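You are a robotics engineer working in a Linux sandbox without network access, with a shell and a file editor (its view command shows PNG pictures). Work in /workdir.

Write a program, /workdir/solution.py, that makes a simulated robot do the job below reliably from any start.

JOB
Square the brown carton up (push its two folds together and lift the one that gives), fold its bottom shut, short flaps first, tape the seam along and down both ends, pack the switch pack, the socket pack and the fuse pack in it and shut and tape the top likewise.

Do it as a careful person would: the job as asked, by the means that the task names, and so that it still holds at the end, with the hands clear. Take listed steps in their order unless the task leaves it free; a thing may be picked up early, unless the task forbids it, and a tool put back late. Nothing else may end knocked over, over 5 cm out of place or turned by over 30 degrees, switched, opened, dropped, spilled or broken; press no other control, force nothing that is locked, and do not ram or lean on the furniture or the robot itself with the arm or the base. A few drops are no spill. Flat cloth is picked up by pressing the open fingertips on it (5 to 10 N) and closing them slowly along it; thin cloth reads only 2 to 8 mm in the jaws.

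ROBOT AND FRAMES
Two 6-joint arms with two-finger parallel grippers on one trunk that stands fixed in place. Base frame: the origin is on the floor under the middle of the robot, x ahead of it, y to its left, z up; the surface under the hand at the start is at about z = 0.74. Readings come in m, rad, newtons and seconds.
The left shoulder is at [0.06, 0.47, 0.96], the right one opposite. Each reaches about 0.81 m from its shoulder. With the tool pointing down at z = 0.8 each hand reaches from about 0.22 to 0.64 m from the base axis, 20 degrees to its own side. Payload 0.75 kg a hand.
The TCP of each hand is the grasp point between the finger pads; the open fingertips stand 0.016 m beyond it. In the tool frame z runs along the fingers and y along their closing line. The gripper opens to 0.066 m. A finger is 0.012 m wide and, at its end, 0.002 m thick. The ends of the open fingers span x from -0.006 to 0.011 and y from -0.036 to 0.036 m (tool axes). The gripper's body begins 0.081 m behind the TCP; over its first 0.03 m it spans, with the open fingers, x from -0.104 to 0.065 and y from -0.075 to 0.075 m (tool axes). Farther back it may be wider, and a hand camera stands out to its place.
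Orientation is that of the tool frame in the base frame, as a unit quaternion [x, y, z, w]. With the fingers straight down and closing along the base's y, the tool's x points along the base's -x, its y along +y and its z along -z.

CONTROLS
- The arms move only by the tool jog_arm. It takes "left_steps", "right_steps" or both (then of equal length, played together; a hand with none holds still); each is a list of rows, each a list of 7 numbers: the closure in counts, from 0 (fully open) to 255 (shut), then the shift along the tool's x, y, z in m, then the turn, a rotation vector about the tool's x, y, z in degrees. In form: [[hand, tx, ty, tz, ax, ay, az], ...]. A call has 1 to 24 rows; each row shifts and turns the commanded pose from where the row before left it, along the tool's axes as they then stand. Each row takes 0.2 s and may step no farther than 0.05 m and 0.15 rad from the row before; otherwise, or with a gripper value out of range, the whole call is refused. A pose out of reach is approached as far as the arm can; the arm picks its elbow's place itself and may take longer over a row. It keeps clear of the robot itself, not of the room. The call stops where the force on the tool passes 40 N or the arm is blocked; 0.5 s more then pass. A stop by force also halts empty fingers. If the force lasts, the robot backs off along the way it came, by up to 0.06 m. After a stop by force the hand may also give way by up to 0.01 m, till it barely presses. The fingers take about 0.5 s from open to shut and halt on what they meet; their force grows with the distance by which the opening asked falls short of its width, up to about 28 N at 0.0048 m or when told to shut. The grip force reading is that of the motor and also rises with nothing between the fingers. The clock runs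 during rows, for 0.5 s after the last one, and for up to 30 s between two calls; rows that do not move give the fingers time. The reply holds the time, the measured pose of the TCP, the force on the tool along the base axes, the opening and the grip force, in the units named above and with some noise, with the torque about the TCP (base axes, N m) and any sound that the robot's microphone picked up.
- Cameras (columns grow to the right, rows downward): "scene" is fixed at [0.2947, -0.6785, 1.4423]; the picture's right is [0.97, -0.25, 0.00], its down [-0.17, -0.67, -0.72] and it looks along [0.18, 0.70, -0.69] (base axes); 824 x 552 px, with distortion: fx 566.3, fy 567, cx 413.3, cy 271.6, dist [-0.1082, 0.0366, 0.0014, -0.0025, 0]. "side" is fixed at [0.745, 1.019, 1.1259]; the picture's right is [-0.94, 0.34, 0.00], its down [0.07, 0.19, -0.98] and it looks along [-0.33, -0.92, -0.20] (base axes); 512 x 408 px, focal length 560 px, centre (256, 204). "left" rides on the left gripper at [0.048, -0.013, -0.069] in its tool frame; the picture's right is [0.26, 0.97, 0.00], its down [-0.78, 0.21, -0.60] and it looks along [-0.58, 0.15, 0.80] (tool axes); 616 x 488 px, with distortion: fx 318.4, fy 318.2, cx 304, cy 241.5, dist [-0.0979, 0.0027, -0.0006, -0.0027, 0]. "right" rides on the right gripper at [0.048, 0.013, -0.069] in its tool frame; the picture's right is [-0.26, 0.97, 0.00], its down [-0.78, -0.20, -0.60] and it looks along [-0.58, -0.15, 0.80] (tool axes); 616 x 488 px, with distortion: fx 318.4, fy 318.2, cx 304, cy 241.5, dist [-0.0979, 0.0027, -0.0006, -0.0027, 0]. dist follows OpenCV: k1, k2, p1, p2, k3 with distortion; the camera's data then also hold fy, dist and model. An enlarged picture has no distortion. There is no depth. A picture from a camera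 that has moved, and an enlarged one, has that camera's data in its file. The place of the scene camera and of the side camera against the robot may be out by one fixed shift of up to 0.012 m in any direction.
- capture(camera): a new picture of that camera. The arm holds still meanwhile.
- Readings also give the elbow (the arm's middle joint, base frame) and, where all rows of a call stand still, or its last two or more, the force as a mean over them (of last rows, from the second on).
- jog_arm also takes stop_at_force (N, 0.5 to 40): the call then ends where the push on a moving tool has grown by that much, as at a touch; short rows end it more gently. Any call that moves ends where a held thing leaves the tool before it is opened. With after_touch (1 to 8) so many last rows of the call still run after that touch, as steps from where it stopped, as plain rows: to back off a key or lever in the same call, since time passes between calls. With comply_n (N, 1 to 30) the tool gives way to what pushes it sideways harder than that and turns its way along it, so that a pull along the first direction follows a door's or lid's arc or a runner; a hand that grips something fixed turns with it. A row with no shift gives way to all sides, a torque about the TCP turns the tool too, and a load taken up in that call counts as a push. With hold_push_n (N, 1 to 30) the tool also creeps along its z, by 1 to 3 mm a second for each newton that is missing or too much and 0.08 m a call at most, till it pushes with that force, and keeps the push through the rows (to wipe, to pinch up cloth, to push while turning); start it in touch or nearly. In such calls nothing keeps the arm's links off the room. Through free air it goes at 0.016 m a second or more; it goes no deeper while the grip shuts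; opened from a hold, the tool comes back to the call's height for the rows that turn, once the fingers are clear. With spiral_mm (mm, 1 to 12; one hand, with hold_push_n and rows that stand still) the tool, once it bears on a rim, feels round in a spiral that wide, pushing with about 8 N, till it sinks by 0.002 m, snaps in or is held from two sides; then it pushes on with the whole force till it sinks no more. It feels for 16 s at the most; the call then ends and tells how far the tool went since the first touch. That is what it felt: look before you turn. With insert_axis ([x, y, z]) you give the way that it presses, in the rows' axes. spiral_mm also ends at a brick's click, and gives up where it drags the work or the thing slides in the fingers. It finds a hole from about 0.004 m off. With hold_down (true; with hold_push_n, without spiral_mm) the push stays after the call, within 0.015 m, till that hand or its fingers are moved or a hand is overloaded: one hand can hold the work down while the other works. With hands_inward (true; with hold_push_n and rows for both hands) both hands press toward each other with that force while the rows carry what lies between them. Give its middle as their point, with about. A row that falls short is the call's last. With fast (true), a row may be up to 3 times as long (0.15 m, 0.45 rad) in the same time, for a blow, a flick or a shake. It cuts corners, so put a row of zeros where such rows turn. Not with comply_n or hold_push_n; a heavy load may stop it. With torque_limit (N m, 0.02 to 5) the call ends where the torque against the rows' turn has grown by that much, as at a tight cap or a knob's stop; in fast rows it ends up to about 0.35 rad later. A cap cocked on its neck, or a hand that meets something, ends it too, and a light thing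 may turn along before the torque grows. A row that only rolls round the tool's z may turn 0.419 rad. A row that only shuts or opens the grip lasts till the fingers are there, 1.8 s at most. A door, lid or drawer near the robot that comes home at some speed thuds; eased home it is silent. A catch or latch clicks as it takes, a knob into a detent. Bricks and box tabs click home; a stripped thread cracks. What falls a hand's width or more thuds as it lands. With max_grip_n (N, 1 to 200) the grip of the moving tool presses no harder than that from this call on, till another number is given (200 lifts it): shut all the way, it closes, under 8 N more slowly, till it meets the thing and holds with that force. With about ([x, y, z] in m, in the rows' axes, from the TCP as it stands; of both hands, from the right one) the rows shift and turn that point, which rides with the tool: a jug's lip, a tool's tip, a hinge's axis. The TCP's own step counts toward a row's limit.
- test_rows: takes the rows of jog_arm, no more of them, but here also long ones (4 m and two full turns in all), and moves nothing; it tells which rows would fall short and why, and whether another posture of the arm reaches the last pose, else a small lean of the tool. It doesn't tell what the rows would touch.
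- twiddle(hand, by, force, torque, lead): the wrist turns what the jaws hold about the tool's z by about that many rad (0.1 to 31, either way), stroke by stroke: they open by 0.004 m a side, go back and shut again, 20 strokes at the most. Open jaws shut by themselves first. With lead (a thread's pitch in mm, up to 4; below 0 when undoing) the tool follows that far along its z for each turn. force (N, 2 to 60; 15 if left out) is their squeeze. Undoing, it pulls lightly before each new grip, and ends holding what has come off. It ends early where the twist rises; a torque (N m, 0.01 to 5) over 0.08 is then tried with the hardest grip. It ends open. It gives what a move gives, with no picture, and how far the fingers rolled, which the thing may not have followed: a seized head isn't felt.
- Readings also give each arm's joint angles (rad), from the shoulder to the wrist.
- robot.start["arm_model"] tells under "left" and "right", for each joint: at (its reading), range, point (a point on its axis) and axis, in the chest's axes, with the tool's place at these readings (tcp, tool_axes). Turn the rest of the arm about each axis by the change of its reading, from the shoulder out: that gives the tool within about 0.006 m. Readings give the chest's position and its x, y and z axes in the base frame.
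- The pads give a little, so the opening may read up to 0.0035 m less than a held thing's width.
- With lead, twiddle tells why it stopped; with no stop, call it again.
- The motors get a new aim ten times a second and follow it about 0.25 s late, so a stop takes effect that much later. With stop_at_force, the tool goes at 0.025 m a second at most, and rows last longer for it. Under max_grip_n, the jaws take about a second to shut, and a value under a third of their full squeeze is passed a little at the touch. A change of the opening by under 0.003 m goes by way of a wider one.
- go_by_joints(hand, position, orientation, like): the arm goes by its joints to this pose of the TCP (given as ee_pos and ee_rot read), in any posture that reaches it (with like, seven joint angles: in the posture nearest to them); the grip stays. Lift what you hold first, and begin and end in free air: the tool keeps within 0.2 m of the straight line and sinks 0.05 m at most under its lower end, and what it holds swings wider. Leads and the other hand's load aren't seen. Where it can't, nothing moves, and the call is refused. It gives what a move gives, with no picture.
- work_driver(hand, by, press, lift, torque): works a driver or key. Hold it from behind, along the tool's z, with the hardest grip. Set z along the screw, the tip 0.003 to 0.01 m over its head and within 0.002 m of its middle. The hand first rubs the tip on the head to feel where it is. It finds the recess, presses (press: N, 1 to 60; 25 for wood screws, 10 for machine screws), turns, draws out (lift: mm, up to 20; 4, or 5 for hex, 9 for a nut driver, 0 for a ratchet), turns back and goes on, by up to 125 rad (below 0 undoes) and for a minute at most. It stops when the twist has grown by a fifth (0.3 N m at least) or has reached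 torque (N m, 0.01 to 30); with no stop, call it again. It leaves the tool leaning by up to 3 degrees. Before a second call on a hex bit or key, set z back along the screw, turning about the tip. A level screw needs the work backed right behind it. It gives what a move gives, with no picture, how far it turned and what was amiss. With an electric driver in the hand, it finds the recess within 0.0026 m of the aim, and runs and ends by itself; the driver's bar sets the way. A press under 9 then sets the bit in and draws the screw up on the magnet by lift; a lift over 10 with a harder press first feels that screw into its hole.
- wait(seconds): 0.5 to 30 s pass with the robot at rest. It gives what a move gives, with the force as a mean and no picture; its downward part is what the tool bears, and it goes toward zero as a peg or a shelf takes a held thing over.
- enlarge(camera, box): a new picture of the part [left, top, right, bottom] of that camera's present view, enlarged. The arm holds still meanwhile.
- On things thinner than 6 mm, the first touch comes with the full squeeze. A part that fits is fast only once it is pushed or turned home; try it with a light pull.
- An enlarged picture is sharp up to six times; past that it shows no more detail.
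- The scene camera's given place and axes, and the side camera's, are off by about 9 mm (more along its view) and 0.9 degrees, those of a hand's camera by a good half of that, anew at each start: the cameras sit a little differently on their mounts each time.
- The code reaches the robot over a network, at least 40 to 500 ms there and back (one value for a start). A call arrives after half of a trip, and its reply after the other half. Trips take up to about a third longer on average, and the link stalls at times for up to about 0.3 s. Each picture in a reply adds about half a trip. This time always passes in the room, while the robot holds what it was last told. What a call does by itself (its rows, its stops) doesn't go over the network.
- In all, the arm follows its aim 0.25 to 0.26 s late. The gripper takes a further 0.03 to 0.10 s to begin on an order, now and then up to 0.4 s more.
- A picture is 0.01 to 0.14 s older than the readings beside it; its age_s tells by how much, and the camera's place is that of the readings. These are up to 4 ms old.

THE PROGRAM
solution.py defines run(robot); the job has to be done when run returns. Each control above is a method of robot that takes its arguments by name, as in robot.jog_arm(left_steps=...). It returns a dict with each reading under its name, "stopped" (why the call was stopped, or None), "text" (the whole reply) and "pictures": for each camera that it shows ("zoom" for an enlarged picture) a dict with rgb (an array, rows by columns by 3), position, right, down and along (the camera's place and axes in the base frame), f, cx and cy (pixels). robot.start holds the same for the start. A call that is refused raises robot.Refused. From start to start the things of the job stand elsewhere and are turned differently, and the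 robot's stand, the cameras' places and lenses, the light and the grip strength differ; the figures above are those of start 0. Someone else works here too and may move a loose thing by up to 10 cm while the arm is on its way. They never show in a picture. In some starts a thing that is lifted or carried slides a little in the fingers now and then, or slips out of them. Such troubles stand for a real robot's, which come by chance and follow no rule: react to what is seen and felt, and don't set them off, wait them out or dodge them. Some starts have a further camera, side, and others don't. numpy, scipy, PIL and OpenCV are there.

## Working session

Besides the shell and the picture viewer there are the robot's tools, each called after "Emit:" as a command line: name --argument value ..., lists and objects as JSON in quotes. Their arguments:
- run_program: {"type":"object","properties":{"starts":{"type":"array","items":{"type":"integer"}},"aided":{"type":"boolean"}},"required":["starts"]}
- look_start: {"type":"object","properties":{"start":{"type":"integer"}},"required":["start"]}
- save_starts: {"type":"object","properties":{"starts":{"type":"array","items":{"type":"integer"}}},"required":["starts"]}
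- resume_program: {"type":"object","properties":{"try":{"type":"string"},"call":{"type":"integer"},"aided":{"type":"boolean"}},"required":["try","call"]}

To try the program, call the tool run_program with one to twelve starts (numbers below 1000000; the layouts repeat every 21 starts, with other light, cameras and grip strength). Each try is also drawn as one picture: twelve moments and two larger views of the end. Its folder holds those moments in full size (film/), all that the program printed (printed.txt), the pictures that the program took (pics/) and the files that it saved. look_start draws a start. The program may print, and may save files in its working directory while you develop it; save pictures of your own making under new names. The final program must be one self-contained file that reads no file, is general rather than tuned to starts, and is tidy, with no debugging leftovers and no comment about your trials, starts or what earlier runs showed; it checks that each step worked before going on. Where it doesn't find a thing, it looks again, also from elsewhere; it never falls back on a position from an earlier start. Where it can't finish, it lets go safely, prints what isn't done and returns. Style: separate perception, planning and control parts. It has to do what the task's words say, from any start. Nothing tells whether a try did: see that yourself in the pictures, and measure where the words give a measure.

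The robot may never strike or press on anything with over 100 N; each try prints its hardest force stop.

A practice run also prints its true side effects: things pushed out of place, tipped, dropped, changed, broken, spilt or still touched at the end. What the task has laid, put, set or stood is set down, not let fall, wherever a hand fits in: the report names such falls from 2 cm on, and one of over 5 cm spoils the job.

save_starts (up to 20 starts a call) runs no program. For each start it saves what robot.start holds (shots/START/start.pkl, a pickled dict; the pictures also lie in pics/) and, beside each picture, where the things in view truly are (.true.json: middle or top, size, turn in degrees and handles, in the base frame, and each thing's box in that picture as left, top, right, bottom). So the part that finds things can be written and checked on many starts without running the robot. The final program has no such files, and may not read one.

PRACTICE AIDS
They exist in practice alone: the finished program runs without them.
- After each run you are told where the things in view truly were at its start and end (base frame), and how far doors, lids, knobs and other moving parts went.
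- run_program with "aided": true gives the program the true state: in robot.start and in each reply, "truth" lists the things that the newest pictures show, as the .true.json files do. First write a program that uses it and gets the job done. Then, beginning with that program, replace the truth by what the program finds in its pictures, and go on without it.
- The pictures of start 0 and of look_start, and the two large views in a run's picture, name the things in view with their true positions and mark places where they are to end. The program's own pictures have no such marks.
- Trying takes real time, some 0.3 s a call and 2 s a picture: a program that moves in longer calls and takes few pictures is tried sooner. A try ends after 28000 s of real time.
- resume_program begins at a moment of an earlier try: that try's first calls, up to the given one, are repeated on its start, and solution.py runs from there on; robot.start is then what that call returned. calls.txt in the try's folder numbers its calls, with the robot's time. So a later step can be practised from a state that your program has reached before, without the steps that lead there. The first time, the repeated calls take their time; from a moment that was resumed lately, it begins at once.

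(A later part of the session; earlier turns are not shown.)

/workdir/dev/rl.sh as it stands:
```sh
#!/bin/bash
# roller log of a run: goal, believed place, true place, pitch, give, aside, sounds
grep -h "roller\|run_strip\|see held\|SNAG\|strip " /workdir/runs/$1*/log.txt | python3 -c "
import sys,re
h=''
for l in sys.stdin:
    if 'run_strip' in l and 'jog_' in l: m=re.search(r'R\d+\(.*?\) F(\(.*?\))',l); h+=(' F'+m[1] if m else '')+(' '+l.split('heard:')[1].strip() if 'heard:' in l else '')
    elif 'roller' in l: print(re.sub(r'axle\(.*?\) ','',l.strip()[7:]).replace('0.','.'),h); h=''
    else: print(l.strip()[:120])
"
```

Emit:
run_program --starts '[23,25,26,27,28,29]' --aided true

```text
start 23: the program ran to its end; ended at 401 s after 166 calls; force stops 0; side effects: none; picture: runs/077_start23/film.png
truly, at the start (base frame, m): brown carton middle [0.447, -0.16, 0.742], turned -66.0 degrees; switch pack middle [0.461, 0.164, 0.757], turned -152.0 degrees; brown carton inside top [0.406, -0.178, 0.818], turned -66.0 degrees; socket pack middle [0.637, 0.156, 0.759], turned -32.0 degrees; fuse pack middle [0.525, 0.036, 0.757], turned 87.0 degrees; brown carton left bottom flap middle [0.355, -0.162, 0.748], turned to 0.0 degrees (shut 90.0, open 0.0); brown carton front bottom flap middle [0.366, -0.196, 0.742], turned to 0.0 degrees (shut 90.0, open 0.0); brown carton left wall middle [0.433, -0.128, 0.748], turned to 2.0 degrees (shut 90.0, open 0.0); brown carton back bottom flap middle [0.427, -0.333, 0.751], turned to 0.0 degrees (shut 90.0, open 0.0); brown carton back wall middle [0.508, -0.297, 0.751], turned to 178.0 degrees (shut 90.0, open 0.0); brown carton right bottom flap middle [0.445, -0.363, 0.744], turned to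 -0.0 degrees (shut 90.0, open 0.0); brown carton left top flap middle [0.51, -0.093, 0.748], turned to 0.0 degrees (shut 90.0, open 0.0); brown carton front top flap middle [0.528, -0.124, 0.742], turned to 0.0 degrees (shut 90.0, open 0.0); brown carton right wall middle [0.522, -0.329, 0.744], turned to 2.0 degrees (shut 90.0, open 0.0); brown carton back top flap middle [0.589, -0.261, 0.751], turned to 0.0 degrees (shut 90.0, open 0.0); brown carton right top flap middle [0.6, -0.294, 0.744], turned to -0.0 degrees (shut 90.0, open 0.0)
truly, at the end (base frame, m): brown carton middle [0.385, -0.116, 0.866], turned -26.0 degrees; switch pack middle [0.46, 0.179, 0.757], turned -166.0 degrees; brown carton inside top [0.419, -0.047, 0.911], turned -26.0 degrees; socket pack middle [0.637, 0.156, 0.759], turned -32.0 degrees; fuse pack middle [0.541, 0.093, 0.757], turned 128.0 degrees; brown carton front bottom flap middle [0.385, -0.116, 0.955], turned to 0.1 degrees (shut 90.0, open 0.0); brown carton right bottom flap middle [0.544, -0.115, 0.951], turned to 0.0 degrees (shut 90.0, open 0.0); brown carton back bottom flap middle [0.502, -0.016, 0.955], turned to 0.0 degrees (shut 90.0, open 0.0); brown carton left bottom flap middle [0.343, -0.016, 0.951], turned to 0.0 degrees (shut 90.0, open 0.0); brown carton right wall middle [0.544, -0.115, 0.866], turned to 65.9 degrees (shut 90.0, open 0.0)
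truly, parts that move: brown carton left bottom flap turns from 90 (shut) to 0 (open) degrees: 0 at the start, 0 to 0 on the way, 0 at the end; brown carton front bottom flap turns from 90 (shut) to 0 (open) degrees: 0 at the start, 0 to 0.1 on the way, 0.1 at the end; brown carton left wall turns from 90 (shut) to 0 (open) degrees: 2 at the start, 2 to 135 on the way, 65.9 at the end; brown carton back bottom flap turns from 90 (shut) to 0 (open) degrees: 0 at the start, 0 to 0 on the way, 0 at the end; brown carton back wall turns from 90 (shut) to 0 (open) degrees: 178 at the start, 45 to 178 on the way, 114.1 at the end; brown carton right bottom flap turns from 90 (shut) to 0 (open) degrees: -0 at the start, -0.1 to -0 on the way, 0 at the end; brown carton left top flap turns from 90 (shut) to 0 (open) degrees: 0 at the start, 0 to 0 on the way, 0 at the end; brown carton front top flap turns from 90 (shut) to 0 (open) degrees: 0 at the start, 0 to 0.3 on the way, 0.3 at the end
== 0 look the table over @0 0s (477 -229 746) y-66 h-0 u0 c2 (0 -0 0 0)
40 see survey n16 q[] 11s shift [ 0.007 -0.     0.027] err (-1 -1 0 1 0 -0 0 -0 -0 0) (-1 -0 0 -1 -0)
== 1 square the carton up @41 83s (478 -228 746) y-66 h-0 u0 c2 (0 -0 0 0)
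75 ['push_folds:2196', 'square'] STOP stopped in row 10 (right hand): the arm was blocked; the commanded pose is now the measured one
91 ['push_folds:2196', 'square'] STOP stopped in row 1 (right hand): the arm was blocked; the commanded pose is now the measured one
107 ['push_folds:2196', 'square'] STOP stopped in row 3 (right hand): the arm was blocked; the commanded pose is now the measured one
== 2 stand the carton bottom up @149 234s (447 -212 819) y-85 h-0 u0 c92 (0 0 0 0)
TROUBLE Failure('the hands cannot turn the carton over') [('<lambda>', 2041), ('turn_over', 2224), ('set_straight', 2233), ('carry', 2245)]
end @164 (444 -65 866) y-26 h-90 u0 c66 (0 0 0 0)

start 25: the program ran to its end; ended at 841 s after 384 calls; force stops 0; side effects: none; picture: runs/077_start25/film.png
truly, at the start (base frame, m): brown carton middle [0.404, -0.041, 0.742], turned -73.0 degrees; switch pack middle [0.311, 0.188, 0.757], turned -50.0 degrees; brown carton inside top [0.361, -0.054, 0.818], turned -73.0 degrees; socket pack middle [0.485, 0.178, 0.759], turned 89.0 degrees; fuse pack middle [0.597, 0.167, 0.757], turned 28.0 degrees; brown carton back bottom flap middle [0.363, -0.21, 0.751], turned to 0.0 degrees (shut 90.0, open 0.0); brown carton front bottom flap middle [0.319, -0.067, 0.742], turned to 0.0 degrees (shut 90.0, open 0.0); brown carton left bottom flap middle [0.312, -0.032, 0.748], turned to 0.0 degrees (shut 90.0, open 0.0); brown carton back wall middle [0.447, -0.184, 0.751], turned to 178.0 degrees (shut 90.0, open 0.0); brown carton left wall middle [0.394, -0.008, 0.748], turned to 2.0 degrees (shut 90.0, open 0.0); brown carton right bottom flap middle [0.376, -0.243, 0.744], turned to -0.0 degrees (shut 90.0, open 0.0);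 brown carton right wall middle [0.458, -0.218, 0.744], turned to 2.0 degrees (shut 90.0, open 0.0); brown carton left top flap middle [0.475, 0.017, 0.748], turned to 0.0 degrees (shut 90.0, open 0.0); brown carton back top flap middle [0.532, -0.159, 0.751], turned to 0.0 degrees (shut 90.0, open 0.0); brown carton front top flap middle [0.489, -0.015, 0.742], turned to 0.0 degrees (shut 90.0, open 0.0); brown carton right top flap middle [0.539, -0.193, 0.744], turned to -0.0 degrees (shut 90.0, open 0.0)
truly, at the end (base frame, m): brown carton middle [0.436, -0.016, 0.792], turned -47.0 degrees; switch pack middle [0.414, -0.105, 0.764], turned -47.0 degrees; brown carton inside top [0.38, -0.069, 0.748], turned -47.0 degrees; socket pack middle [0.418, -0.108, 0.8], turned 134.0 degrees; fuse pack middle [0.34, -0.026, 0.764], turned -46.0 degrees
truly, parts that move: brown carton back bottom flap turns from 90 (shut) to 0 (open) degrees: 0 at the start, -1.5 to 90.4 on the way, 90 at the end; brown carton front bottom flap turns from 90 (shut) to 0 (open) degrees: 0 at the start, -1 to 90.4 on the way, 90.1 at the end; brown carton left bottom flap turns from 90 (shut) to 0 (open) degrees: 0 at the start, 0 to 149.6 on the way, 89.8 at the end; brown carton back wall turns from 90 (shut) to 0 (open) degrees: 178 at the start, 45 to 178 on the way, 92.1 at the end; brown carton left wall turns from 90 (shut) to 0 (open) degrees: 2 at the start, 2 to 135 on the way, 87.9 at the end; brown carton right bottom flap turns from 90 (shut) to 0 (open) degrees: -0 at the start, -0 to 150.9 on the way, 89.8 at the end; brown carton right wall turns from 90 (shut) to 0 (open) degrees: 2 at the start, 2 to 135 on the way, 87.9 at the end; brown carton left top flap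 turns from 90 (shut) to 0 (open) degrees: 0 at the start, -102 to 0 on the way, -59.5 at the end
== 0 look the table over @0 0s (426 -113 746) y-73 h-0 u-0 c2 (0 -0 0 0)
40 see survey n16 q[] 10s shift [0.    0.001 0.25 ] err (-1 -1 0 0 1 0 0 1 -1 -0) (-0 0 -0 1 0)
== 1 square the carton up @41 71s (426 -113 746) y-73 h-0 u0 c2 (0 -0 0 0)
== 2 stand the carton bottom up @91 143s (390 -119 819) y-95 h-0 u0 c92 (0 -0 0 0)
== 3 fold the bottom shut @106 165s (380 -88 866) y-38 h-90 u0 c87 (0 -0 0 0)
== 4 tape the bottom @143 212s (382 -81 866) y-36 h-90 u0 c88 (90 91 52 52)
  strip |rrr|r|rrr|rrrrrr|r|||r||||r|||||s (-12 0 2) lateral -7 1
== 5 stand the carton on its bottom @218 308s (381 -79 866) y-35 h-90 u0 c88 (90 91 90 90)
== 6 open the top flaps wide @234 329s (383 -68 792) y-45 h90 u0 c92 (0 -0 1 1)
== 7 pack the switch pack @270 359s (381 -70 792) y-47 h90 u-0 c92 (-59 -60 -15 -16)
== 8 pack the socket pack @300 390s (381 -70 792) y-47 h90 u-0 c92 (-59 -60 -15 -16)
== 9 pack the fuse pack @328 427s (381 -70 792) y-47 h90 u-0 c92 (-59 -60 -15 -16)
382 see lying n5 q[0.5, 0.0, 0.48, 0.75, 0.5] 2s FAILED
TROUBLE Failure('not seen') [('<lambda>', 2046), ('pack', 2358), ('find_pack', 1979), ('find_lying', 2701), ('judge', 2679)]
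end @382 (382 -71 792) y-47 h90 u-0 c92 (-60 -60 -15 -16)

start 26: the program ran to its end; ended at 1121 s after 507 calls; force stops 0; side effects: none; picture: runs/077_start26/film.png
truly, at the start (base frame, m): brown carton middle [0.375, -0.03, 0.742], turned -90.0 degrees; switch pack middle [0.316, 0.207, 0.757], turned -83.0 degrees; brown carton inside top [0.33, -0.03, 0.818], turned -90.0 degrees; socket pack middle [0.467, 0.208, 0.759], turned 126.0 degrees; fuse pack middle [0.605, 0.085, 0.757], turned 81.0 degrees; brown carton left bottom flap middle [0.29, 0.005, 0.748], turned to 0.0 degrees (shut 90.0, open 0.0); brown carton front bottom flap middle [0.286, -0.03, 0.742], turned to 0.0 degrees (shut 90.0, open 0.0); brown carton left wall middle [0.375, 0.005, 0.748], turned to 2.0 degrees (shut 90.0, open 0.0); brown carton back bottom flap middle [0.286, -0.18, 0.751], turned to 0.0 degrees (shut 90.0, open 0.0); brown carton back wall middle [0.375, -0.18, 0.751], turned to 178.0 degrees (shut 90.0, open 0.0); brown carton right bottom flap middle [0.29, -0.215, 0.744], turned to -0.0 degrees (shut 90.0, open 0.0); brown carton left top flap middle [0.46, 0.005, 0.748], turned to 0.0 degrees (shut 90.0, open 0.0); brown carton right wall middle [0.375, -0.215, 0.744], turned to 2.0 degrees (shut 90.0, open 0.0); brown carton front top flap middle [0.464, -0.03, 0.742], turned to 0.0 degrees (shut 90.0, open 0.0); brown carton back top flap middle [0.464, -0.18, 0.751], turned to 0.0 degrees (shut 90.0, open 0.0); brown carton right top flap middle [0.46, -0.215, 0.744], turned to -0.0 degrees (shut 90.0, open 0.0)
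truly, at the end (base frame, m): brown carton middle [0.431, -0.011, 0.792], turned -43.0 degrees; switch pack middle [0.418, -0.102, 0.764], turned -44.0 degrees; brown carton inside top [0.379, -0.067, 0.748], turned -43.0 degrees; socket pack middle [0.42, -0.101, 0.8], turned 137.0 degrees; fuse pack middle [0.337, -0.026, 0.764], turned 137.0 degrees
truly, parts that move: brown carton left bottom flap turns from 90 (shut) to 0 (open) degrees: 0 at the start, 0 to 150.1 on the way, 89.7 at the end; brown carton front bottom flap turns from 90 (shut) to 0 (open) degrees: 0 at the start, -1.2 to 90.3 on the way, 90 at the end; brown carton left wall turns from 90 (shut) to 0 (open) degrees: 2 at the start, 2 to 135 on the way, 88.6 at the end; brown carton back bottom flap turns from 90 (shut) to 0 (open) degrees: 0 at the start, -1.3 to 90.3 on the way, 90 at the end; brown carton back wall turns from 90 (shut) to 0 (open) degrees: 178 at the start, 45 to 178 on the way, 91.4 at the end; brown carton right bottom flap turns from 90 (shut) to 0 (open) degrees: -0 at the start, -0 to 150.4 on the way, 89.7 at the end; brown carton left top flap turns from 90 (shut) to 0 (open) degrees: 0 at the start, -104.4 to 99.6 on the way, 89.9 at the end; brown carton right wall turns from 90 (shut) to 0 (open) degrees: 2 at the start, 2 to 135 on the way, 88.6 at the end
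== 0 look the table over @0 0s (375 -105 746) y-90 h-0 u0 c2 (0 -0 0 0)
40 see survey n16 q[] 11s shift [ 0.002 -0.003 -0.174] err (0 -1 0 -0 -0 1 0 1 -0 -0) (-0 -0 -0 -0 -1)
== 1 square the carton up @41 72s (375 -105 746) y-90 h-0 u0 c2 (0 -0 0 0)
== 2 stand the carton bottom up @88 141s (347 -108 819) y-95 h-0 u0 c92 (-0 -0 0 0)
== 3 fold the bottom shut @103 164s (378 -86 866) y-38 h-90 u0 c88 (-0 -0 0 0)
== 4 tape the bottom @140 209s (382 -85 866) y-37 h-90 u0 c88 (90 90 52 52)
  strip |rrr|r|rrrr|rrrrrr|r|||r|||||r||||s (-14 0 0) lateral -7 0
== 5 stand the carton on its bottom @216 310s (381 -83 866) y-36 h-90 u0 c88 (90 90 90 90)
== 6 open the top flaps wide @232 331s (381 -67 792) y-43 h90 u0 c92 (-0 -0 1 1)
== 7 pack the switch pack @268 359s (377 -69 792) y-46 h90 u-0 c92 (-61 -60 -16 -16)
== 8 pack the socket pack @290 385s (377 -69 792) y-45 h90 u-0 c92 (-61 -60 -16 -16)
== 9 pack the fuse pack @313 416s (377 -69 792) y-45 h90 u-0 c92 (-61 -60 -16 -16)
== 10 fold the top shut @351 460s (377 -69 792) y-45 h90 u-0 c92 (-61 -60 -16 -16)
== 11 tape the top @419 525s (377 -72 792) y-46 h90 u-0 c92 (88 88 51 52)
  strip |rrr|r|rrrr|rrrrrr|r||||r||||r||sr|s (-16 0 -1) lateral -6 2
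end @505 (380 -68 792) y-43 h90 u0 c91 (90 90 90 90)

start 27: the program ran to its end; ended at 654 s after 269 calls; force stops 0; side effects: none; picture: runs/077_start27/film.png
truly, at the start (base frame, m): brown carton middle [0.482, 0.026, 0.742], turned -111.0 degrees; switch pack middle [0.36, 0.249, 0.757], turned 145.0 degrees; brown carton inside top [0.441, 0.042, 0.818], turned -111.0 degrees; socket pack middle [0.512, 0.232, 0.759], turned -3.0 degrees; fuse pack middle [0.684, 0.21, 0.757], turned -39.0 degrees; brown carton back bottom flap middle [0.346, -0.083, 0.751], turned to 0.0 degrees (shut 90.0, open 0.0); brown carton right bottom flap middle [0.337, -0.117, 0.744], turned to -0.0 degrees (shut 90.0, open 0.0); brown carton back wall middle [0.429, -0.114, 0.751], turned to 178.0 degrees (shut 90.0, open 0.0); brown carton right wall middle [0.417, -0.148, 0.744], turned to 2.0 degrees (shut 90.0, open 0.0); brown carton front bottom flap middle [0.399, 0.057, 0.742], turned to 0.0 degrees (shut 90.0, open 0.0); brown carton back top flap middle [0.512, -0.146, 0.751], turned to 0.0 degrees (shut 90.0, open 0.0); brown carton left bottom flap middle [0.415, 0.089, 0.748], turned to 0.0 degrees (shut 90.0, open 0.0); brown carton right top flap middle [0.496, -0.177, 0.744], turned to -0.0 degrees (shut 90.0, open 0.0); brown carton left wall middle [0.495, 0.059, 0.748], turned to 2.0 degrees (shut 90.0, open 0.0); brown carton front top flap middle [0.565, -0.006, 0.742], turned to 0.0 degrees (shut 90.0, open 0.0); brown carton left top flap middle [0.574, 0.029, 0.748], turned to 0.0 degrees (shut 90.0, open 0.0)
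truly, at the end (base frame, m): brown carton middle [0.339, -0.147, 0.866], turned -36.0 degrees; switch pack middle [0.33, 0.277, 0.757], turned 134.0 degrees; brown carton inside top [0.384, -0.085, 0.911], turned -36.0 degrees; socket pack middle [0.526, 0.227, 0.759], turned -4.0 degrees; fuse pack middle [0.684, 0.21, 0.757], turned -39.0 degrees; brown carton back bottom flap middle [0.416, -0.051, 0.94], turned to 53.3 degrees (shut 90.0, open 0.0)
truly, parts that move: brown carton back bottom flap turns from 90 (shut) to 0 (open) degrees: 0 at the start, -1.5 to 90.3 on the way, 53.3 at the end; brown carton right bottom flap turns from 90 (shut) to 0 (open) degrees: -0 at the start, -0 to 149.7 on the way, 90.1 at the end; brown carton back wall turns from 90 (shut) to 0 (open) degrees: 178 at the start, 46 to 178 on the way, 92.5 at the end; brown carton right wall turns from 90 (shut) to 0 (open) degrees: 2 at the start, 2 to 134 on the way, 87.5 at the end; brown carton front bottom flap turns from 90 (shut) to 0 (open) degrees: 0 at the start, -1.4 to 90.3 on the way, 53.3 at the end; brown carton back top flap turns from 90 (shut) to 0 (open) degrees: 0 at the start, -1.5 to 2.6 on the way, 1 at the end; brown carton left bottom flap turns from 90 (shut) to 0 (open) degrees: 0 at the start, 0 to 149.9 on the way, 90.2 at the end; brown carton right top flap turns from 90 (shut) to 0 (open) degrees: -0 at the start, -0 to -0 on the way, 0 at the end
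== 0 look the table over @0 0s (455 -45 746) y-110 h-0 u-0 c2 (0 -0 0 0)
40 see survey n16 q[] 10s shift [-0.007 -0.001 -0.042] err (0 1 0 1 1 -0 -0 -1 -2 -1) (-0 -0 -0 -0 -0)
== 1 square the carton up @41 81s (455 -45 746) y-110 h-0 u0 c2 (0 -0 0 0)
== 2 stand the carton bottom up @98 176s (399 -13 819) y-96 h-0 u-0 c91 (-0 -0 0 0)
== 3 fold the bottom shut @113 201s (385 -90 866) y-37 h-90 u0 c87 (-0 -0 0 0)
== 4 tape the bottom @150 258s (387 -88 866) y-36 h-90 u0 c88 (90 90 52 52)
  SNAG the tape does not take |rr (126 -4 -13) (28 0 0) true(123 -3 -11) p80 axle(-1 -1)
  SNAG the tape does not take |rr (126 -5 -12) (31 0 0) true(122 -3 -13) p79 axle(-1 -1)
  SNAG the tape does not take |rr (126 -9 -11) (36 0 0) true(123 -8 -14) p77 axle(-1 -1)
  SNAG the tape does not take |rr (126 1 -12) (32 0 0) true(123 4 -11) p78 axle(-1 -1)
TROUBLE Failure('the tape does not run over the whole seam') [('tape', 2447)]
end @267 (386 -87 866) y-36 h-90 u0 c88 (90 90 53 53)

start 28: the program ran to its end; ended at 1270 s after 589 calls; force stops 0; side effects: none; picture: runs/077_start28/film.png
truly, at the start (base frame, m): brown carton middle [0.371, -0.064, 0.742], turned -77.0 degrees; switch pack middle [0.32, 0.227, 0.757], turned -6.0 degrees; brown carton inside top [0.328, -0.074, 0.818], turned -77.0 degrees; socket pack middle [0.502, 0.205, 0.759], turned -76.0 degrees; fuse pack middle [0.667, 0.234, 0.757], turned 73.0 degrees; brown carton front bottom flap middle [0.285, -0.084, 0.742], turned to 0.0 degrees (shut 90.0, open 0.0); brown carton left bottom flap middle [0.281, -0.049, 0.748], turned to 0.0 degrees (shut 90.0, open 0.0); brown carton back bottom flap middle [0.32, -0.23, 0.751], turned to 0.0 degrees (shut 90.0, open 0.0); brown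 carton left wall middle [0.363, -0.03, 0.748], turned to 2.0 degrees (shut 90.0, open 0.0); brown carton back wall middle [0.406, -0.21, 0.751], turned to 178.0 degrees (shut 90.0, open 0.0); brown carton right bottom flap middle [0.332, -0.263, 0.744], turned to -0.0 degrees (shut 90.0, open 0.0); brown carton right wall middle [0.414, -0.244, 0.744], turned to 2.0 degrees (shut 90.0, open 0.0); brown carton front top flap middle [0.458, -0.043, 0.742], turned to 0.0 degrees (shut 90.0, open 0.0); brown carton left top flap middle [0.446, -0.01, 0.748], turned to 0.0 degrees (shut 90.0, open 0.0); brown carton back top flap middle [0.493, -0.189, 0.751], turned to 0.0 degrees (shut 90.0, open 0.0); brown carton right top flap middle [0.497, -0.224, 0.744], turned to -0.0 degrees (shut 90.0, open 0.0)
truly, at the end (base frame, m): brown carton middle [0.439, -0.014, 0.792], turned -44.0 degrees; switch pack middle [0.423, -0.101, 0.764], turned -43.0 degrees; brown carton inside top [0.385, -0.069, 0.748], turned -44.0 degrees; socket pack middle [0.429, -0.097, 0.8], turned -44.0 degrees; fuse pack middle [0.344, -0.03, 0.764], turned 136.0 degrees
truly, parts that move: brown carton front bottom flap turns from 90 (shut) to 0 (open) degrees: 0 at the start, -1.5 to 90.3 on the way, 90 at the end; brown carton left bottom flap turns from 90 (shut) to 0 (open) degrees: 0 at the start, 0 to 150.2 on the way, 89.7 at the end; brown carton back bottom flap turns from 90 (shut) to 0 (open) degrees: 0 at the start, -1.8 to 90.3 on the way, 90 at the end; brown carton left wall turns from 90 (shut) to 0 (open) degrees: 2 at the start, 2 to 135 on the way, 88.3 at the end; brown carton back wall turns from 90 (shut) to 0 (open) degrees: 178 at the start, 45 to 178 on the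 way, 91.7 at the end; brown carton right bottom flap turns from 90 (shut) to 0 (open) degrees: -0 at the start, -0 to 147 on the way, 89.7 at the end; brown carton right wall turns from 90 (shut) to 0 (open) degrees: 2 at the start, 2 to 135 on the way, 88.3 at the end; brown carton front top flap turns from 90 (shut) to 0 (open) degrees: 0 at the start, -31.2 to 90.3 on the way, 90.3 at the end
== 0 look the table over @0 0s (389 -137 746) y-77 h-0 u0 c2 (0 -0 0 0)
40 see survey n16 q[] 10s shift [-0.003  0.003  0.272] err (-0 0 0 1 -1 0 -0 -0 0 -1) (-0 -0 -0 1 -1)
== 1 square the carton up @41 74s (389 -137 746) y-77 h-0 u0 c2 (0 -0 0 0)
== 2 stand the carton bottom up @67 120s (391 -137 819) y-77 h-0 u0 c92 (-0 -0 0 0)
== 3 fold the bottom shut @83 148s (386 -89 866) y-37 h-90 u0 c86 (-0 -0 0 0)
== 4 tape the bottom @120 200s (388 -88 866) y-37 h-90 u0 c88 (90 88 52 52)
  strip |rrr||rrrr|rrrrrr|r|||r|||r||||||s (-18 0 3) lateral -7 7
== 5 stand the carton on its bottom @198 316s (389 -87 866) y-37 h-90 u0 c88 (90 90 90 90)
== 6 open the top flaps wide @214 337s (385 -75 792) y-45 h90 u0 c92 (-0 -0 1 1)
== 7 pack the switch pack @250 367s (381 -73 792) y-47 h90 u-0 c92 (-60 -59 -16 -15)
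== 8 pack the socket pack @271 392s (381 -73 792) y-46 h90 u-0 c92 (-60 -59 -16 -15)
== 9 pack the fuse pack @298 428s (381 -73 792) y-46 h90 u-0 c92 (-60 -59 -16 -15)
== 10 fold the top shut @329 465s (381 -73 792) y-46 h90 u-0 c92 (-60 -59 -16 -15)
== 11 tape the top @399 531s (380 -77 792) y-47 h90 u-0 c92 (88 88 51 53)
  strip |rrr||rr|rrrrrrr|r|r||r||||sr||r|s (-12 0 18) lateral -7 6
  SNAG the carton is not felt where it was seen |rrr| (99 -6 12) (0 0 47) true(125 -0 -28) p61 axle(-0 -1)
  SNAG the carton is not felt where it was seen |rsrsrrr| (101 -12 12) (0 0 42) true(125 -11 -26) p62 axle(-1 -0)
  SNAG the carton is not felt where it was seen |rrr| (107 -0 12) (0 0 48) true(126 8 -33) p70 axle(0 -2)
TROUBLE Failure('the tape does not run over the whole seam') [('tape', 2447)]
end @587 (387 -70 792) y-44 h90 u-0 c92 (90 90 90 90)

start 29: the program ran to its end; ended at 1216 s after 517 calls; force stops 0; side effects: none; picture: runs/077_start29/film.png
truly, at the start (base frame, m): brown carton middle [0.392, -0.045, 0.742], turned -90.0 degrees; switch pack middle [0.325, 0.151, 0.757], turned -132.0 degrees; brown carton inside top [0.348, -0.045, 0.818], turned -90.0 degrees; socket pack middle [0.5, 0.174, 0.759], turned 172.0 degrees; fuse pack middle [0.576, 0.073, 0.757], turned 143.0 degrees; brown carton back bottom flap middle [0.303, -0.195, 0.751], turned to 0.0 degrees (shut 90.0, open 0.0); brown carton back wall middle [0.392, -0.195, 0.751], turned to 178.0 degrees (shut 90.0, open 0.0); brown carton front bottom flap middle [0.304, -0.045, 0.742], turned to 0.0 degrees (shut 90.0, open 0.0); brown carton left bottom flap middle [0.307, -0.01, 0.748], turned to 0.0 degrees (shut 90.0, open 0.0); brown carton left wall middle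 [0.392, -0.01, 0.748], turned to 2.0 degrees (shut 90.0, open 0.0); brown carton right bottom flap middle [0.307, -0.23, 0.744], turned to -0.0 degrees (shut 90.0, open 0.0); brown carton right wall middle [0.392, -0.23, 0.744], turned to 2.0 degrees (shut 90.0, open 0.0); brown carton left top flap middle [0.477, -0.01, 0.748], turned to 0.0 degrees (shut 90.0, open 0.0); brown carton back top flap middle [0.481, -0.195, 0.751], turned to 0.0 degrees (shut 90.0, open 0.0); brown carton front top flap middle [0.481, -0.045, 0.742], turned to 0.0 degrees (shut 90.0, open 0.0); brown carton right top flap middle [0.477, -0.23, 0.744], turned to -0.0 degrees (shut 90.0, open 0.0)
truly, at the end (base frame, m): brown carton middle [0.436, -0.017, 0.792], turned -45.0 degrees; switch pack middle [0.423, -0.106, 0.764], turned -42.0 degrees; brown carton inside top [0.382, -0.071, 0.748], turned -45.0 degrees; socket pack middle [0.428, -0.102, 0.8], turned 137.0 degrees; fuse pack middle [0.344, -0.033, 0.764], turned -45.0 degrees
truly, parts that move: brown carton back bottom flap turns from 90 (shut) to 0 (open) degrees: 0 at the start, -1.6 to 90.3 on the way, 90 at the end; brown carton back wall turns from 90 (shut) to 0 (open) degrees: 178 at the start, 45 to 178 on the way, 92.1 at the end; brown carton front bottom flap turns from 90 (shut) to 0 (open) degrees: 0 at the start, -1.5 to 90.3 on the way, 90 at the end; brown carton left bottom flap turns from 90 (shut) to 0 (open) degrees: 0 at the start, 0 to 149.6 on the way, 89.7 at the end; brown carton left wall turns from 90 (shut) to 0 (open) degrees: 2 at the start, 2 to 135 on the way, 87.9 at the end; brown carton right bottom flap turns from 90 (shut) to 0 (open) degrees: -0 at the start, -0 to 150.4 on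 the way, 89.7 at the end; brown carton right wall turns from 90 (shut) to 0 (open) degrees: 2 at the start, 2 to 135 on the way, 87.9 at the end; brown carton left top flap turns from 90 (shut) to 0 (open) degrees: 0 at the start, -104.5 to 96.9 on the way, 89.9 at the end
== 0 look the table over @0 0s (392 -120 746) y-90 h-0 u0 c2 (0 -0 0 0)
40 see survey n16 q[] 10s shift [0.001 0.004 0.496] err (0 -1 -0 0 -0 1 0 0 0 -0) (-0 -1 0 0 -0)
== 1 square the carton up @41 79s (392 -120 746) y-90 h-0 u0 c2 (0 -0 0 0)
== 2 stand the carton bottom up @76 134s (397 -122 819) y-90 h-0 u0 c92 (-0 0 0 0)
== 3 fold the bottom shut @92 162s (379 -93 866) y-37 h-90 u0 c86 (-0 0 0 0)
== 4 tape the bottom @130 214s (385 -86 866) y-36 h-90 u0 c88 (90 90 52 52)
  strip |rrr||rrrr|rrrrrrr|r|||r||||r|||||s (-9 0 2) lateral -5 4
== 5 stand the carton on its bottom @220 337s (383 -86 866) y-35 h-90 u0 c88 (90 90 90 90)
== 6 open the top flaps wide @235 358s (379 -76 792) y-45 h90 u-0 c92 (-0 -0 1 1)
253 see carton n2 q[0.78] 1s err (-1 -0) -0.3 c0 (-0 1 19 2) BAD
== 7 pack the switch pack @271 389s (380 -77 792) y-48 h90 u-0 c92 (-61 -59 -15 -15)
== 8 pack the socket pack @292 415s (379 -78 792) y-47 h90 u-0 c92 (-61 -59 -15 -15)
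== 9 pack the fuse pack @317 450s (379 -78 792) y-47 h90 u-0 c92 (-61 -59 -15 -15)
334 ['put_in:2406', 'pack'] STOP stopped in row 7 (left hand): the held thing left the tool; the commanded pose is now the measured one
== 10 fold the top shut @357 490s (378 -79 792) y-47 h90 u0 c92 (-61 -59 -15 -15)
385 ['tuck:2334', 'fold_top'] STOP stopped in row 2 (right hand): the held thing left the tool; the commanded pose is now the measured one
== 11 tape the top @427 559s (374 -83 792) y-49 h90 u-0 c92 (89 89 51 53)
  strip |rrr|r|rrr|rrrrrrr|r|||r||||r|||sr|s (-14 0 3) lateral -7 7
end @515 (384 -74 792) y-45 h90 u-0 c92 (90 90 90 90)
```

```bash
cd /workdir && dev/rl.sh 077_start27 | cut -c1-190; sed -n '/== 1 /,$p' runs/077_start23*/log.txt | grep "push_folds\|STOP\|see \|carry" | grep -v begin | cut -c1-185
```

```text
166 see held n2 q[0.72] 1s (4 -5 -2)(-1 9 0)
(.147, -.048, 87) (148 -1 -48) true(150 1 -44) p88 give (0 0 0) aside -6  F(0 -1 1)
(.147, -.048, 87) (147 -5 -53) true(150 -4 -50) p88 give (0 0 0) aside -5  F(12 7 -1)
(.106, -.048, 88) (126 -5 -52) true(125 -5 -49) p87 give (6 0 0) aside -3  F(15 4 -2) F(13 3 -3)
(.097, -.048, 90) (126 -4 -52) true(126 -4 -51) p84 give (19 0 0) aside -2  F(-8 -7 -8) F(16 2 -2) F(16 3 -1)
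(.098, -.036, 88) (126 -2 -37) true(125 -3 -37) p82 give (23 0 0) aside -3  F(9 -2 -7) rip F(14 3 -1)
(.098, -.022, 87) (126 -6 -26) true(123 -5 -25) p82 give (26 0 0) aside -2  F(6 -3 -9) rip
(.098, -.008, 86) (126 -4 -13) true(123 -3 -11) p80 give (28 0 0) aside -2  F(6 -2 -10)
SNAG the tape does not take |rr (126 -4 -13) (28 0 0) true(123 -3 -11) p80 axle(-1 -1)
190 see held n2 q[0.64] 1s (4 -2 -2)(1 9 -1)
(.147, -.048, 87) (148 -2 -48) true(153 -1 -48) p86 give (0 0 0) aside -6  F(1 -2 -0)
(.147, -.048, 87) (148 -3 -50) true(153 -1 -50) p86 give (0 0 0) aside -6  F(9 6 -3)
(.106, -.048, 88) (126 -7 -51) true(126 -7 -51) p85 give (8 0 0) aside -3  F(14 6 -1) F(14 4 -2)
(.097, -.048, 90) (126 -4 -51) true(126 -4 -54) p82 give (23 0 0) aside -2  F(-7 -7 -7) F(15 3 -1) F(16 2 -2)
(.098, -.036, 88) (126 -4 -40) true(123 -2 -42) p81 give (26 0 0) aside -2  F(7 -3 -9) rip
(.098, -.022, 87) (126 -5 -26) true(123 -5 -27) p79 give (28 0 0) aside -1  F(6 -2 -10) rip
(.098, -.008, 86) (126 -5 -12) true(122 -3 -13) p79 give (31 0 0) aside -1  F(6 -2 -9)
SNAG the tape does not take |rr (126 -5 -12) (31 0 0) true(122 -3 -13) p79 axle(-1 -1)
213 see held n2 q[0.67] 1s (4 -2 -3)(1 9 -1)
(.147, -.048, 87) (148 -7 -48) true(157 -6 -49) p85 give (0 0 0) aside -10  F(0 -1 -0)
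(.147, -.048, 87) (147 -10 -49) true(154 -9 -50) p86 give (0 0 0) aside -10  F(3 3 -5)
(.106, -.048, 88) (126 -10 -51) true(122 -9 -52) p85 give (11 0 0) aside -8  F(14 5 -2) F(15 4 -2)
(.097, -.048, 90) (126 -9 -51) true(125 -9 -55) p81 give (27 0 0) aside -6  F(-5 -7 -7) F(16 3 -2) F(15 4 -1)
(.098, -.036, 88) (126 -8 -38) true(125 -7 -41) p79 give (31 0 0) aside -6  F(6 -3 -9) F(14 2 -1) rip
(.098, -.022, 87) (126 -9 -26) true(123 -7 -29) p78 give (34 0 0) aside -7  F(6 -2 -10)
(.098, -.008, 86) (126 -9 -11) true(123 -8 -14) p77 give (36 0 0) aside -6  F(6 -4 -10) rip
SNAG the tape does not take |rr (126 -9 -11) (36 0 0) true(123 -8 -14) p77 axle(-1 -1)
237 see held n2 q[0.68] 1s (0 -2 -5)(0 10 -1)
(.147, -.048, 87) (147 3 -48) true(152 4 -47) p86 give (0 0 0) aside -0  F(1 -1 -0)
(.147, -.048, 87) (147 2 -49) true(152 3 -48) p86 give (0 0 0) aside -1  F(10 7 -0)
(.106, -.048, 88) (126 -1 -51) true(125 0 -50) p86 give (7 0 0) aside 2  F(14 5 -1) F(14 4 -1)
(.097, -.048, 90) (126 0 -51) true(125 -0 -52) p83 give (21 0 0) aside 3  F(-6 -6 -7) F(14 4 -1) F(16 3 -1)
(.098, -.036, 88) (126 1 -40) true(124 2 -41) p80 give (27 0 0) aside 3  F(6 -3 -10) rip F(16 4 -1)
(.098, -.022, 87) (126 0 -26) true(125 3 -26) p79 give (30 0 0) aside 4  F(6 -2 -9) rip
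(.098, -.008, 86) (126 1 -12) true(123 4 -11) p78 give (32 0 0) aside 4  F(5 -2 -10)
SNAG the tape does not take |rr (126 1 -12) (32 0 0) true(123 4 -11) p78 axle(-1 -1)
53 see lying n2 q[0.85, 0.63] 1s err (-0 -1) 0.5 
67 see carton n2 q[0.98] 1s err (0 0) 0.0 c0 (0 0 -0 0) 
70 t186 jog_ push_folds:2190<square L4(435 -31 750) F(-9 9 4) w0 R4(470 -431 752) F(-7 2 4) w11 | (443 -228 746) y-85 h-0 u0 c2 (0 0 0 0)
71 t188 jog_ push_folds:2191<square L5(433 -34 739) F(-10 12 11) w0 R5(467 -424 744) F(-1 -1 4) w11 | (443 -228 746) y-85 h-0 u0 c2 (0 0 0 0)
72 t190 jog_ push_folds:2192<square L9(434 -36 739) F(-8 12 8) w0 R9(467 -411 744) F(9 -5 -5) w10 | (442 -221 746) y-85 h-0 u0 c2 (0 0 0 0)
73 t192 jog_ push_folds:2193<square L3(433 -36 739) F(0 3 0) w0 R3(468 -410 743) F(-2 -6 11) w10 | (442 -221 746) y-85 h-0 u0 c2 (0 0 0 0)
74 t194 jog_ push_folds:2194<square L4(432 -37 740) F(1 20 -0) w0 R4(467 -411 743) F(1 -23 6) w6 | (443 -222 746) y-84 h-0 u-1 c2 (0 0 0 0)
75 t196 jog_ push_folds:2196<square R11(468 -410 764) F(-2 -0 3) w10 | (443 -221 756) y-85 h-0 u3 c2 (0 0 0 0)
75 ['push_folds:2196', 'square'] STOP stopped in row 10 (right hand): the arm was blocked; the commanded pose is now the measured one
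76 t198 jog_ push_folds:2199<square L5(436 -37 760) F(10 -11 -6) w0 R5(475 -429 757) F(-7 2 3) w10 | (444 -223 746) y-85 h-0 u0 c2 (0 -0 0 0)
77 t200 jog_ push_folds:2200<square L4(436 -36 813) F(1 -0 -6) w0 R4(473 -428 808) F(-2 1 -5) w10 | (444 -223 746) y-85 h-0 u0 c2 (0 -0 0 0)
81 see carton n2 q[0.97] 1s err (-2 2) 0.1 c0 (0 0 -0 0) 
86 t215 jog_ push_folds:2190<square L4(434 -25 750) F(-8 8 4) w0 R4(470 -424 752) F(-8 1 3) w12 | (445 -223 746) y-85 h-0 u0 c2 (0 -0 0 0)
87 t217 jog_ push_folds:2191<square L5(433 -28 739) F(-10 13 10) w0 R5(469 -419 745) F(2 -1 3) w12 | (445 -223 746) y-85 h-0 u0 c2 (0 -0 0 0)
88 t220 jog_ push_folds:2192<square L9(434 -30 739) F(-7 11 8) w0 R9(468 -406 744) F(7 -5 -5) w11 | (444 -215 746) y-85 h-0 u0 c2 (0 -0 0 0)
89 t221 jog_ push_folds:2193<square L3(433 -30 739) F(4 -1 -1) w0 R3(468 -405 744) F(-2 -6 12) w11 | (444 -215 746) y-84 h-0 u0 c2 (0 -0 0 0)
90 t223 jog_ push_folds:2194<square L4(433 -30 740) F(4 18 1) w0 R4(468 -405 743) F(1 -26 11) w8 | (444 -216 747) y-84 h-0 u-1 c2 (0 -0 0 0)
91 t224 jog_ push_folds:2196<square R11(468 -404 744) F(-1 2 1) w11 | (445 -214 747) y-85 h-0 u-1 c2 (0 -0 0 0)
91 ['push_folds:2196', 'square'] STOP stopped in row 1 (right hand): the arm was blocked; the commanded pose is now the measured one
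92 t226 jog_ push_folds:2199<square L5(435 -33 761) F(9 -9 -6) w0 R5(475 -424 756) F(-1 1 -5) w12 | (445 -216 746) y-85 h-0 u0 c2 (0 -0 0 0)
93 t228 jog_ push_folds:2200<square L4(434 -32 814) F(3 -2 -5) w0 R4(475 -424 809) F(-1 -0 -5) w12 | (445 -216 746) y-85 h-0 u0 c2 (0 -0 0 0)
97 see carton n2 q[0.97] 1s err (-0 1) -0.2 c0 (0 0 -0 0) 
102 t242 jog_ push_folds:2190<square L4(436 -19 751) F(-8 7 4) w0 R4(471 -417 752) F(-7 0 4) w14 | (445 -216 746) y-85 h-0 u0 c2 (0 -0 0 0)
103 t244 jog_ push_folds:2191<square L5(435 -22 739) F(-9 12 10) w0 R5(470 -413 746) F(2 -0 3) w14 | (445 -216 746) y-85 h-0 u0 c2 (0 -0 0 0)
104 t247 jog_ push_folds:2192<square L9(435 -23 739) F(-9 12 8) w0 R9(467 -400 745) F(6 -5 -4) w14 | (445 -209 746) y-85 h-0 u0 c2 (0 -0 0 0)
105 t249 jog_ push_folds:2193<square L3(435 -23 739) F(2 2 1) w0 R3(468 -400 744) F(-3 -6 11) w14 | (446 -208 746) y-85 h-0 u0 c2 (0 -0 0 0)
106 t250 jog_ push_folds:2194<square L4(435 -24 740) F(1 22 1) w0 R4(468 -399 744) F(-2 -25 8) w10 | (446 -209 747) y-85 h-0 u-1 c2 (0 -0 0 0)
107 t252 jog_ push_folds:2196<square R11(468 -400 745) F(-2 -1 2) w14 | (446 -208 747) y-85 h-0 u0 c2 (0 -0 0 0)
107 ['push_folds:2196', 'square'] STOP stopped in row 3 (right hand): the arm was blocked; the commanded pose is now the measured one
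108 t254 jog_ push_folds:2199<square L4(437 -23 760) F(9 -8 -5) w0 R4(475 -417 757) F(-1 1 -5) w14 | (446 -208 746) y-85 h-0 u0 c2 (0 -0 0 0)
109 t255 jog_ push_folds:2200<square L4(438 -23 813) F(-1 0 -5) w0 R4(473 -417 809) F(-2 1 -4) w14 | (446 -208 746) y-85 h-0 u0 c2 (0 -0 0 0)
113 see carton n2 q[0.97] 1s err (-0 1) -0.3 c0 (0 0 -0 0) 
125 see lying n2 q[0.78, 0.64] 1s err (0 0) -0.6 
129 t297 jog_ push_folds:2190<square L4(436 -13 751) F(-8 8 3) w0 R4(470 -410 751) F(-7 0 4) w8 | (446 -208 746) y-85 h-0 u0 c2 (0 -0 0 0)
130 t299 jog_ push_folds:2191<square L5(437 -14 739) F(-10 11 11) w0 R5(470 -406 745) F(2 -0 4) w8 | (446 -208 746) y-85 h-0 u0 c2 (0 -0 0 0)
131 t301 jog_ push_folds:2192<square L9(438 -16 739) F(-5 9 7) w0 R9(468 -390 745) F(9 -5 -5) w8 | (446 -201 746) y-85 h-0 u0 c2 (0 -0 0 0)
132 t303 jog_ push_folds:2193<square L3(437 -16 739) F(0 4 -2) w0 R3(467 -389 743) F(-6 -6 10) w8 | (446 -200 746) y-85 h-0 u-1 c2 (0 -0 0 0)
133 t305 jog_ push_folds:2194<square L4(436 -16 739) F(-5 28 2) w0 R4(468 -388 743) F(-2 -24 9) w5 | (445 -201 747) y-85 h-0 u-1 c2 (0 0 0 0)
134 t308 jog_ push_folds:2196<square R11(469 -385 773) F(6 -24 -2) w5 | (446 -200 762) y-85 h-0 u-1 c14 (0 0 0 0)
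135 t311 jog_ push_folds:2197<square L10(436 -16 740) F(-1 9 -3) w0 R10(469 -370 815) F(2 -11 -2) w7 | (446 -192 784) y-85 h-0 u-1 c31 (0 0 0 0)
136 t317 jog_ push_folds:2202<square L24(442 -70 750) F(6 -5 -4) w0 R24(462 -304 891) F(0 -3 -3) w8 | (445 -185 826) y-85 h-0 u-4 c90 (0 -0 0 0)
137 t320 jog_ push_folds:2202<square L12(451 -63 749) F(5 1 -3) w0 R12(459 -259 887) F(-8 -9 -0) w7 | (448 -167 826) y-87 h-0 u-5 c112 (0 -0 0 0)
138 t324 jog_ push_folds:2203<square L15(436 -9 775) F(8 -8 -6) w0 R15(456 -231 872) F(2 1 6) w9 | (444 -155 808) y-85 h-0 u0 c120 (0 -0 0 0)
139 t326 jog_ shift:853<push_folds L6(433 31 874) F(8 -6 -4) w0 | (444 -155 808) y-85 h-0 u0 c120 (0 0 0 0)
140 t327 jog_ shift:853<push_folds R2(455 -227 868) F(1 2 7) w9 | (444 -152 807) y-85 h-0 u0 c123 (0 0 0 0)
141 t329 jog_ shift:853<push_folds R2(454 -224 865) F(3 2 8) w9 | (443 -152 805) y-85 h-0 u0 c125 (0 0 0 0)
142 t330 jog_ shift:853<push_folds R2(454 -225 856) F(3 2 7) w9 | (444 -158 801) y-85 h-0 u0 c131 (0 0 0 0)
143 t331 jog_ shift:853<push_folds R2(453 -225 849) F(1 3 6) w9 | (444 -163 797) y-85 h-0 u0 c135 (0 0 0 0)
144 t340 wait push_folds:2209<square L0(432 32 876) F(5 -4 -3) w0 R0(453 -225 848) F(0 2 8) w9 | (444 -163 797) y-85 h-0 u0 c135 (0 0 0 0)
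145 t344 jog_ shift:853<push_folds R15(461 -291 975) F(0 1 -4) w8 | (447 -212 819) y-85 h-0 u0 c92 (0 0 0 0)
149 see carton n2 q[0.83] 1s err (-0 0) -0.4 c-1 (0 0 -0 0) 
153 t365 jog_ carry:2248<turn_over L7(442 -77 825) F(-9 7 3) w0 R7(461 -345 826) F(-9 1 4) w66 | (447 -212 819) y-85 h-0 u0 c92 (0 0 0 0)
154 t366 jog_ carry:2249<turn_over L5(445 -95 826) F(-12 10 4) w0 R5(459 -327 824) F(9 -2 -6) w66 | (447 -212 819) y-85 h-0 u0 c92 (0 0 0 0)
155 t368 jog_ carry:2250<turn_over L5(445 -96 826) F(-11 17 4) w0 R5(459 -327 824) F(2 -6 -4) w66 | (447 -212 819) y-85 h-0 u0 c90 (0 0 0 0)
156 t374 jog_ carry:2251<turn_over L24(403 27 950) F(-4 8 2) w0 R24(486 -189 953) F(12 -3 -6) w66 | (432 -83 949) y-67 h-64 u-1 c90 (0 0 0 0)
157 t377 jog_ carry:2251<turn_over L10(354 -10 902) F(-8 11 3) w0 R10(538 -153 904) F(-7 -5 1) w66 | (440 -79 907) y-31 h-84 u-0 c82 (0 0 0 0)
158 t379 jog_ carry:2252<turn_over L7(357 -10 864) F(-1 -1 3) w0 R7(529 -145 861) F(-2 -3 3) w66 | (444 -67 867) y-24 h-89 u-1 c61 (0 0 0 0)
159 t381 jog_ carry:2254<turn_over L3(346 1 860) F(5 -6 -6) w0 R3(551 -165 863) F(-15 -3 2) w66 | (444 -65 866) y-26 h-90 u0 c66 (0 0 0 0)
160 t384 jog_ carry:2255<turn_over L8(331 13 991) F(-0 -0 -4) w0 R8(564 -176 991) F(-0 1 -5) w66 | (444 -65 866) y-26 h-90 u0 c66 (0 0 0 0)
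164 see carton n2 q[0.71] 1s err (-1 -1) -0.1 c-1 (0 0 -0 0) 
TROUBLE Failure('the hands cannot turn the carton over') [('<lambda>', 2041), ('turn_over', 2224), ('set_straight', 2233), ('carry', 2245)]
```

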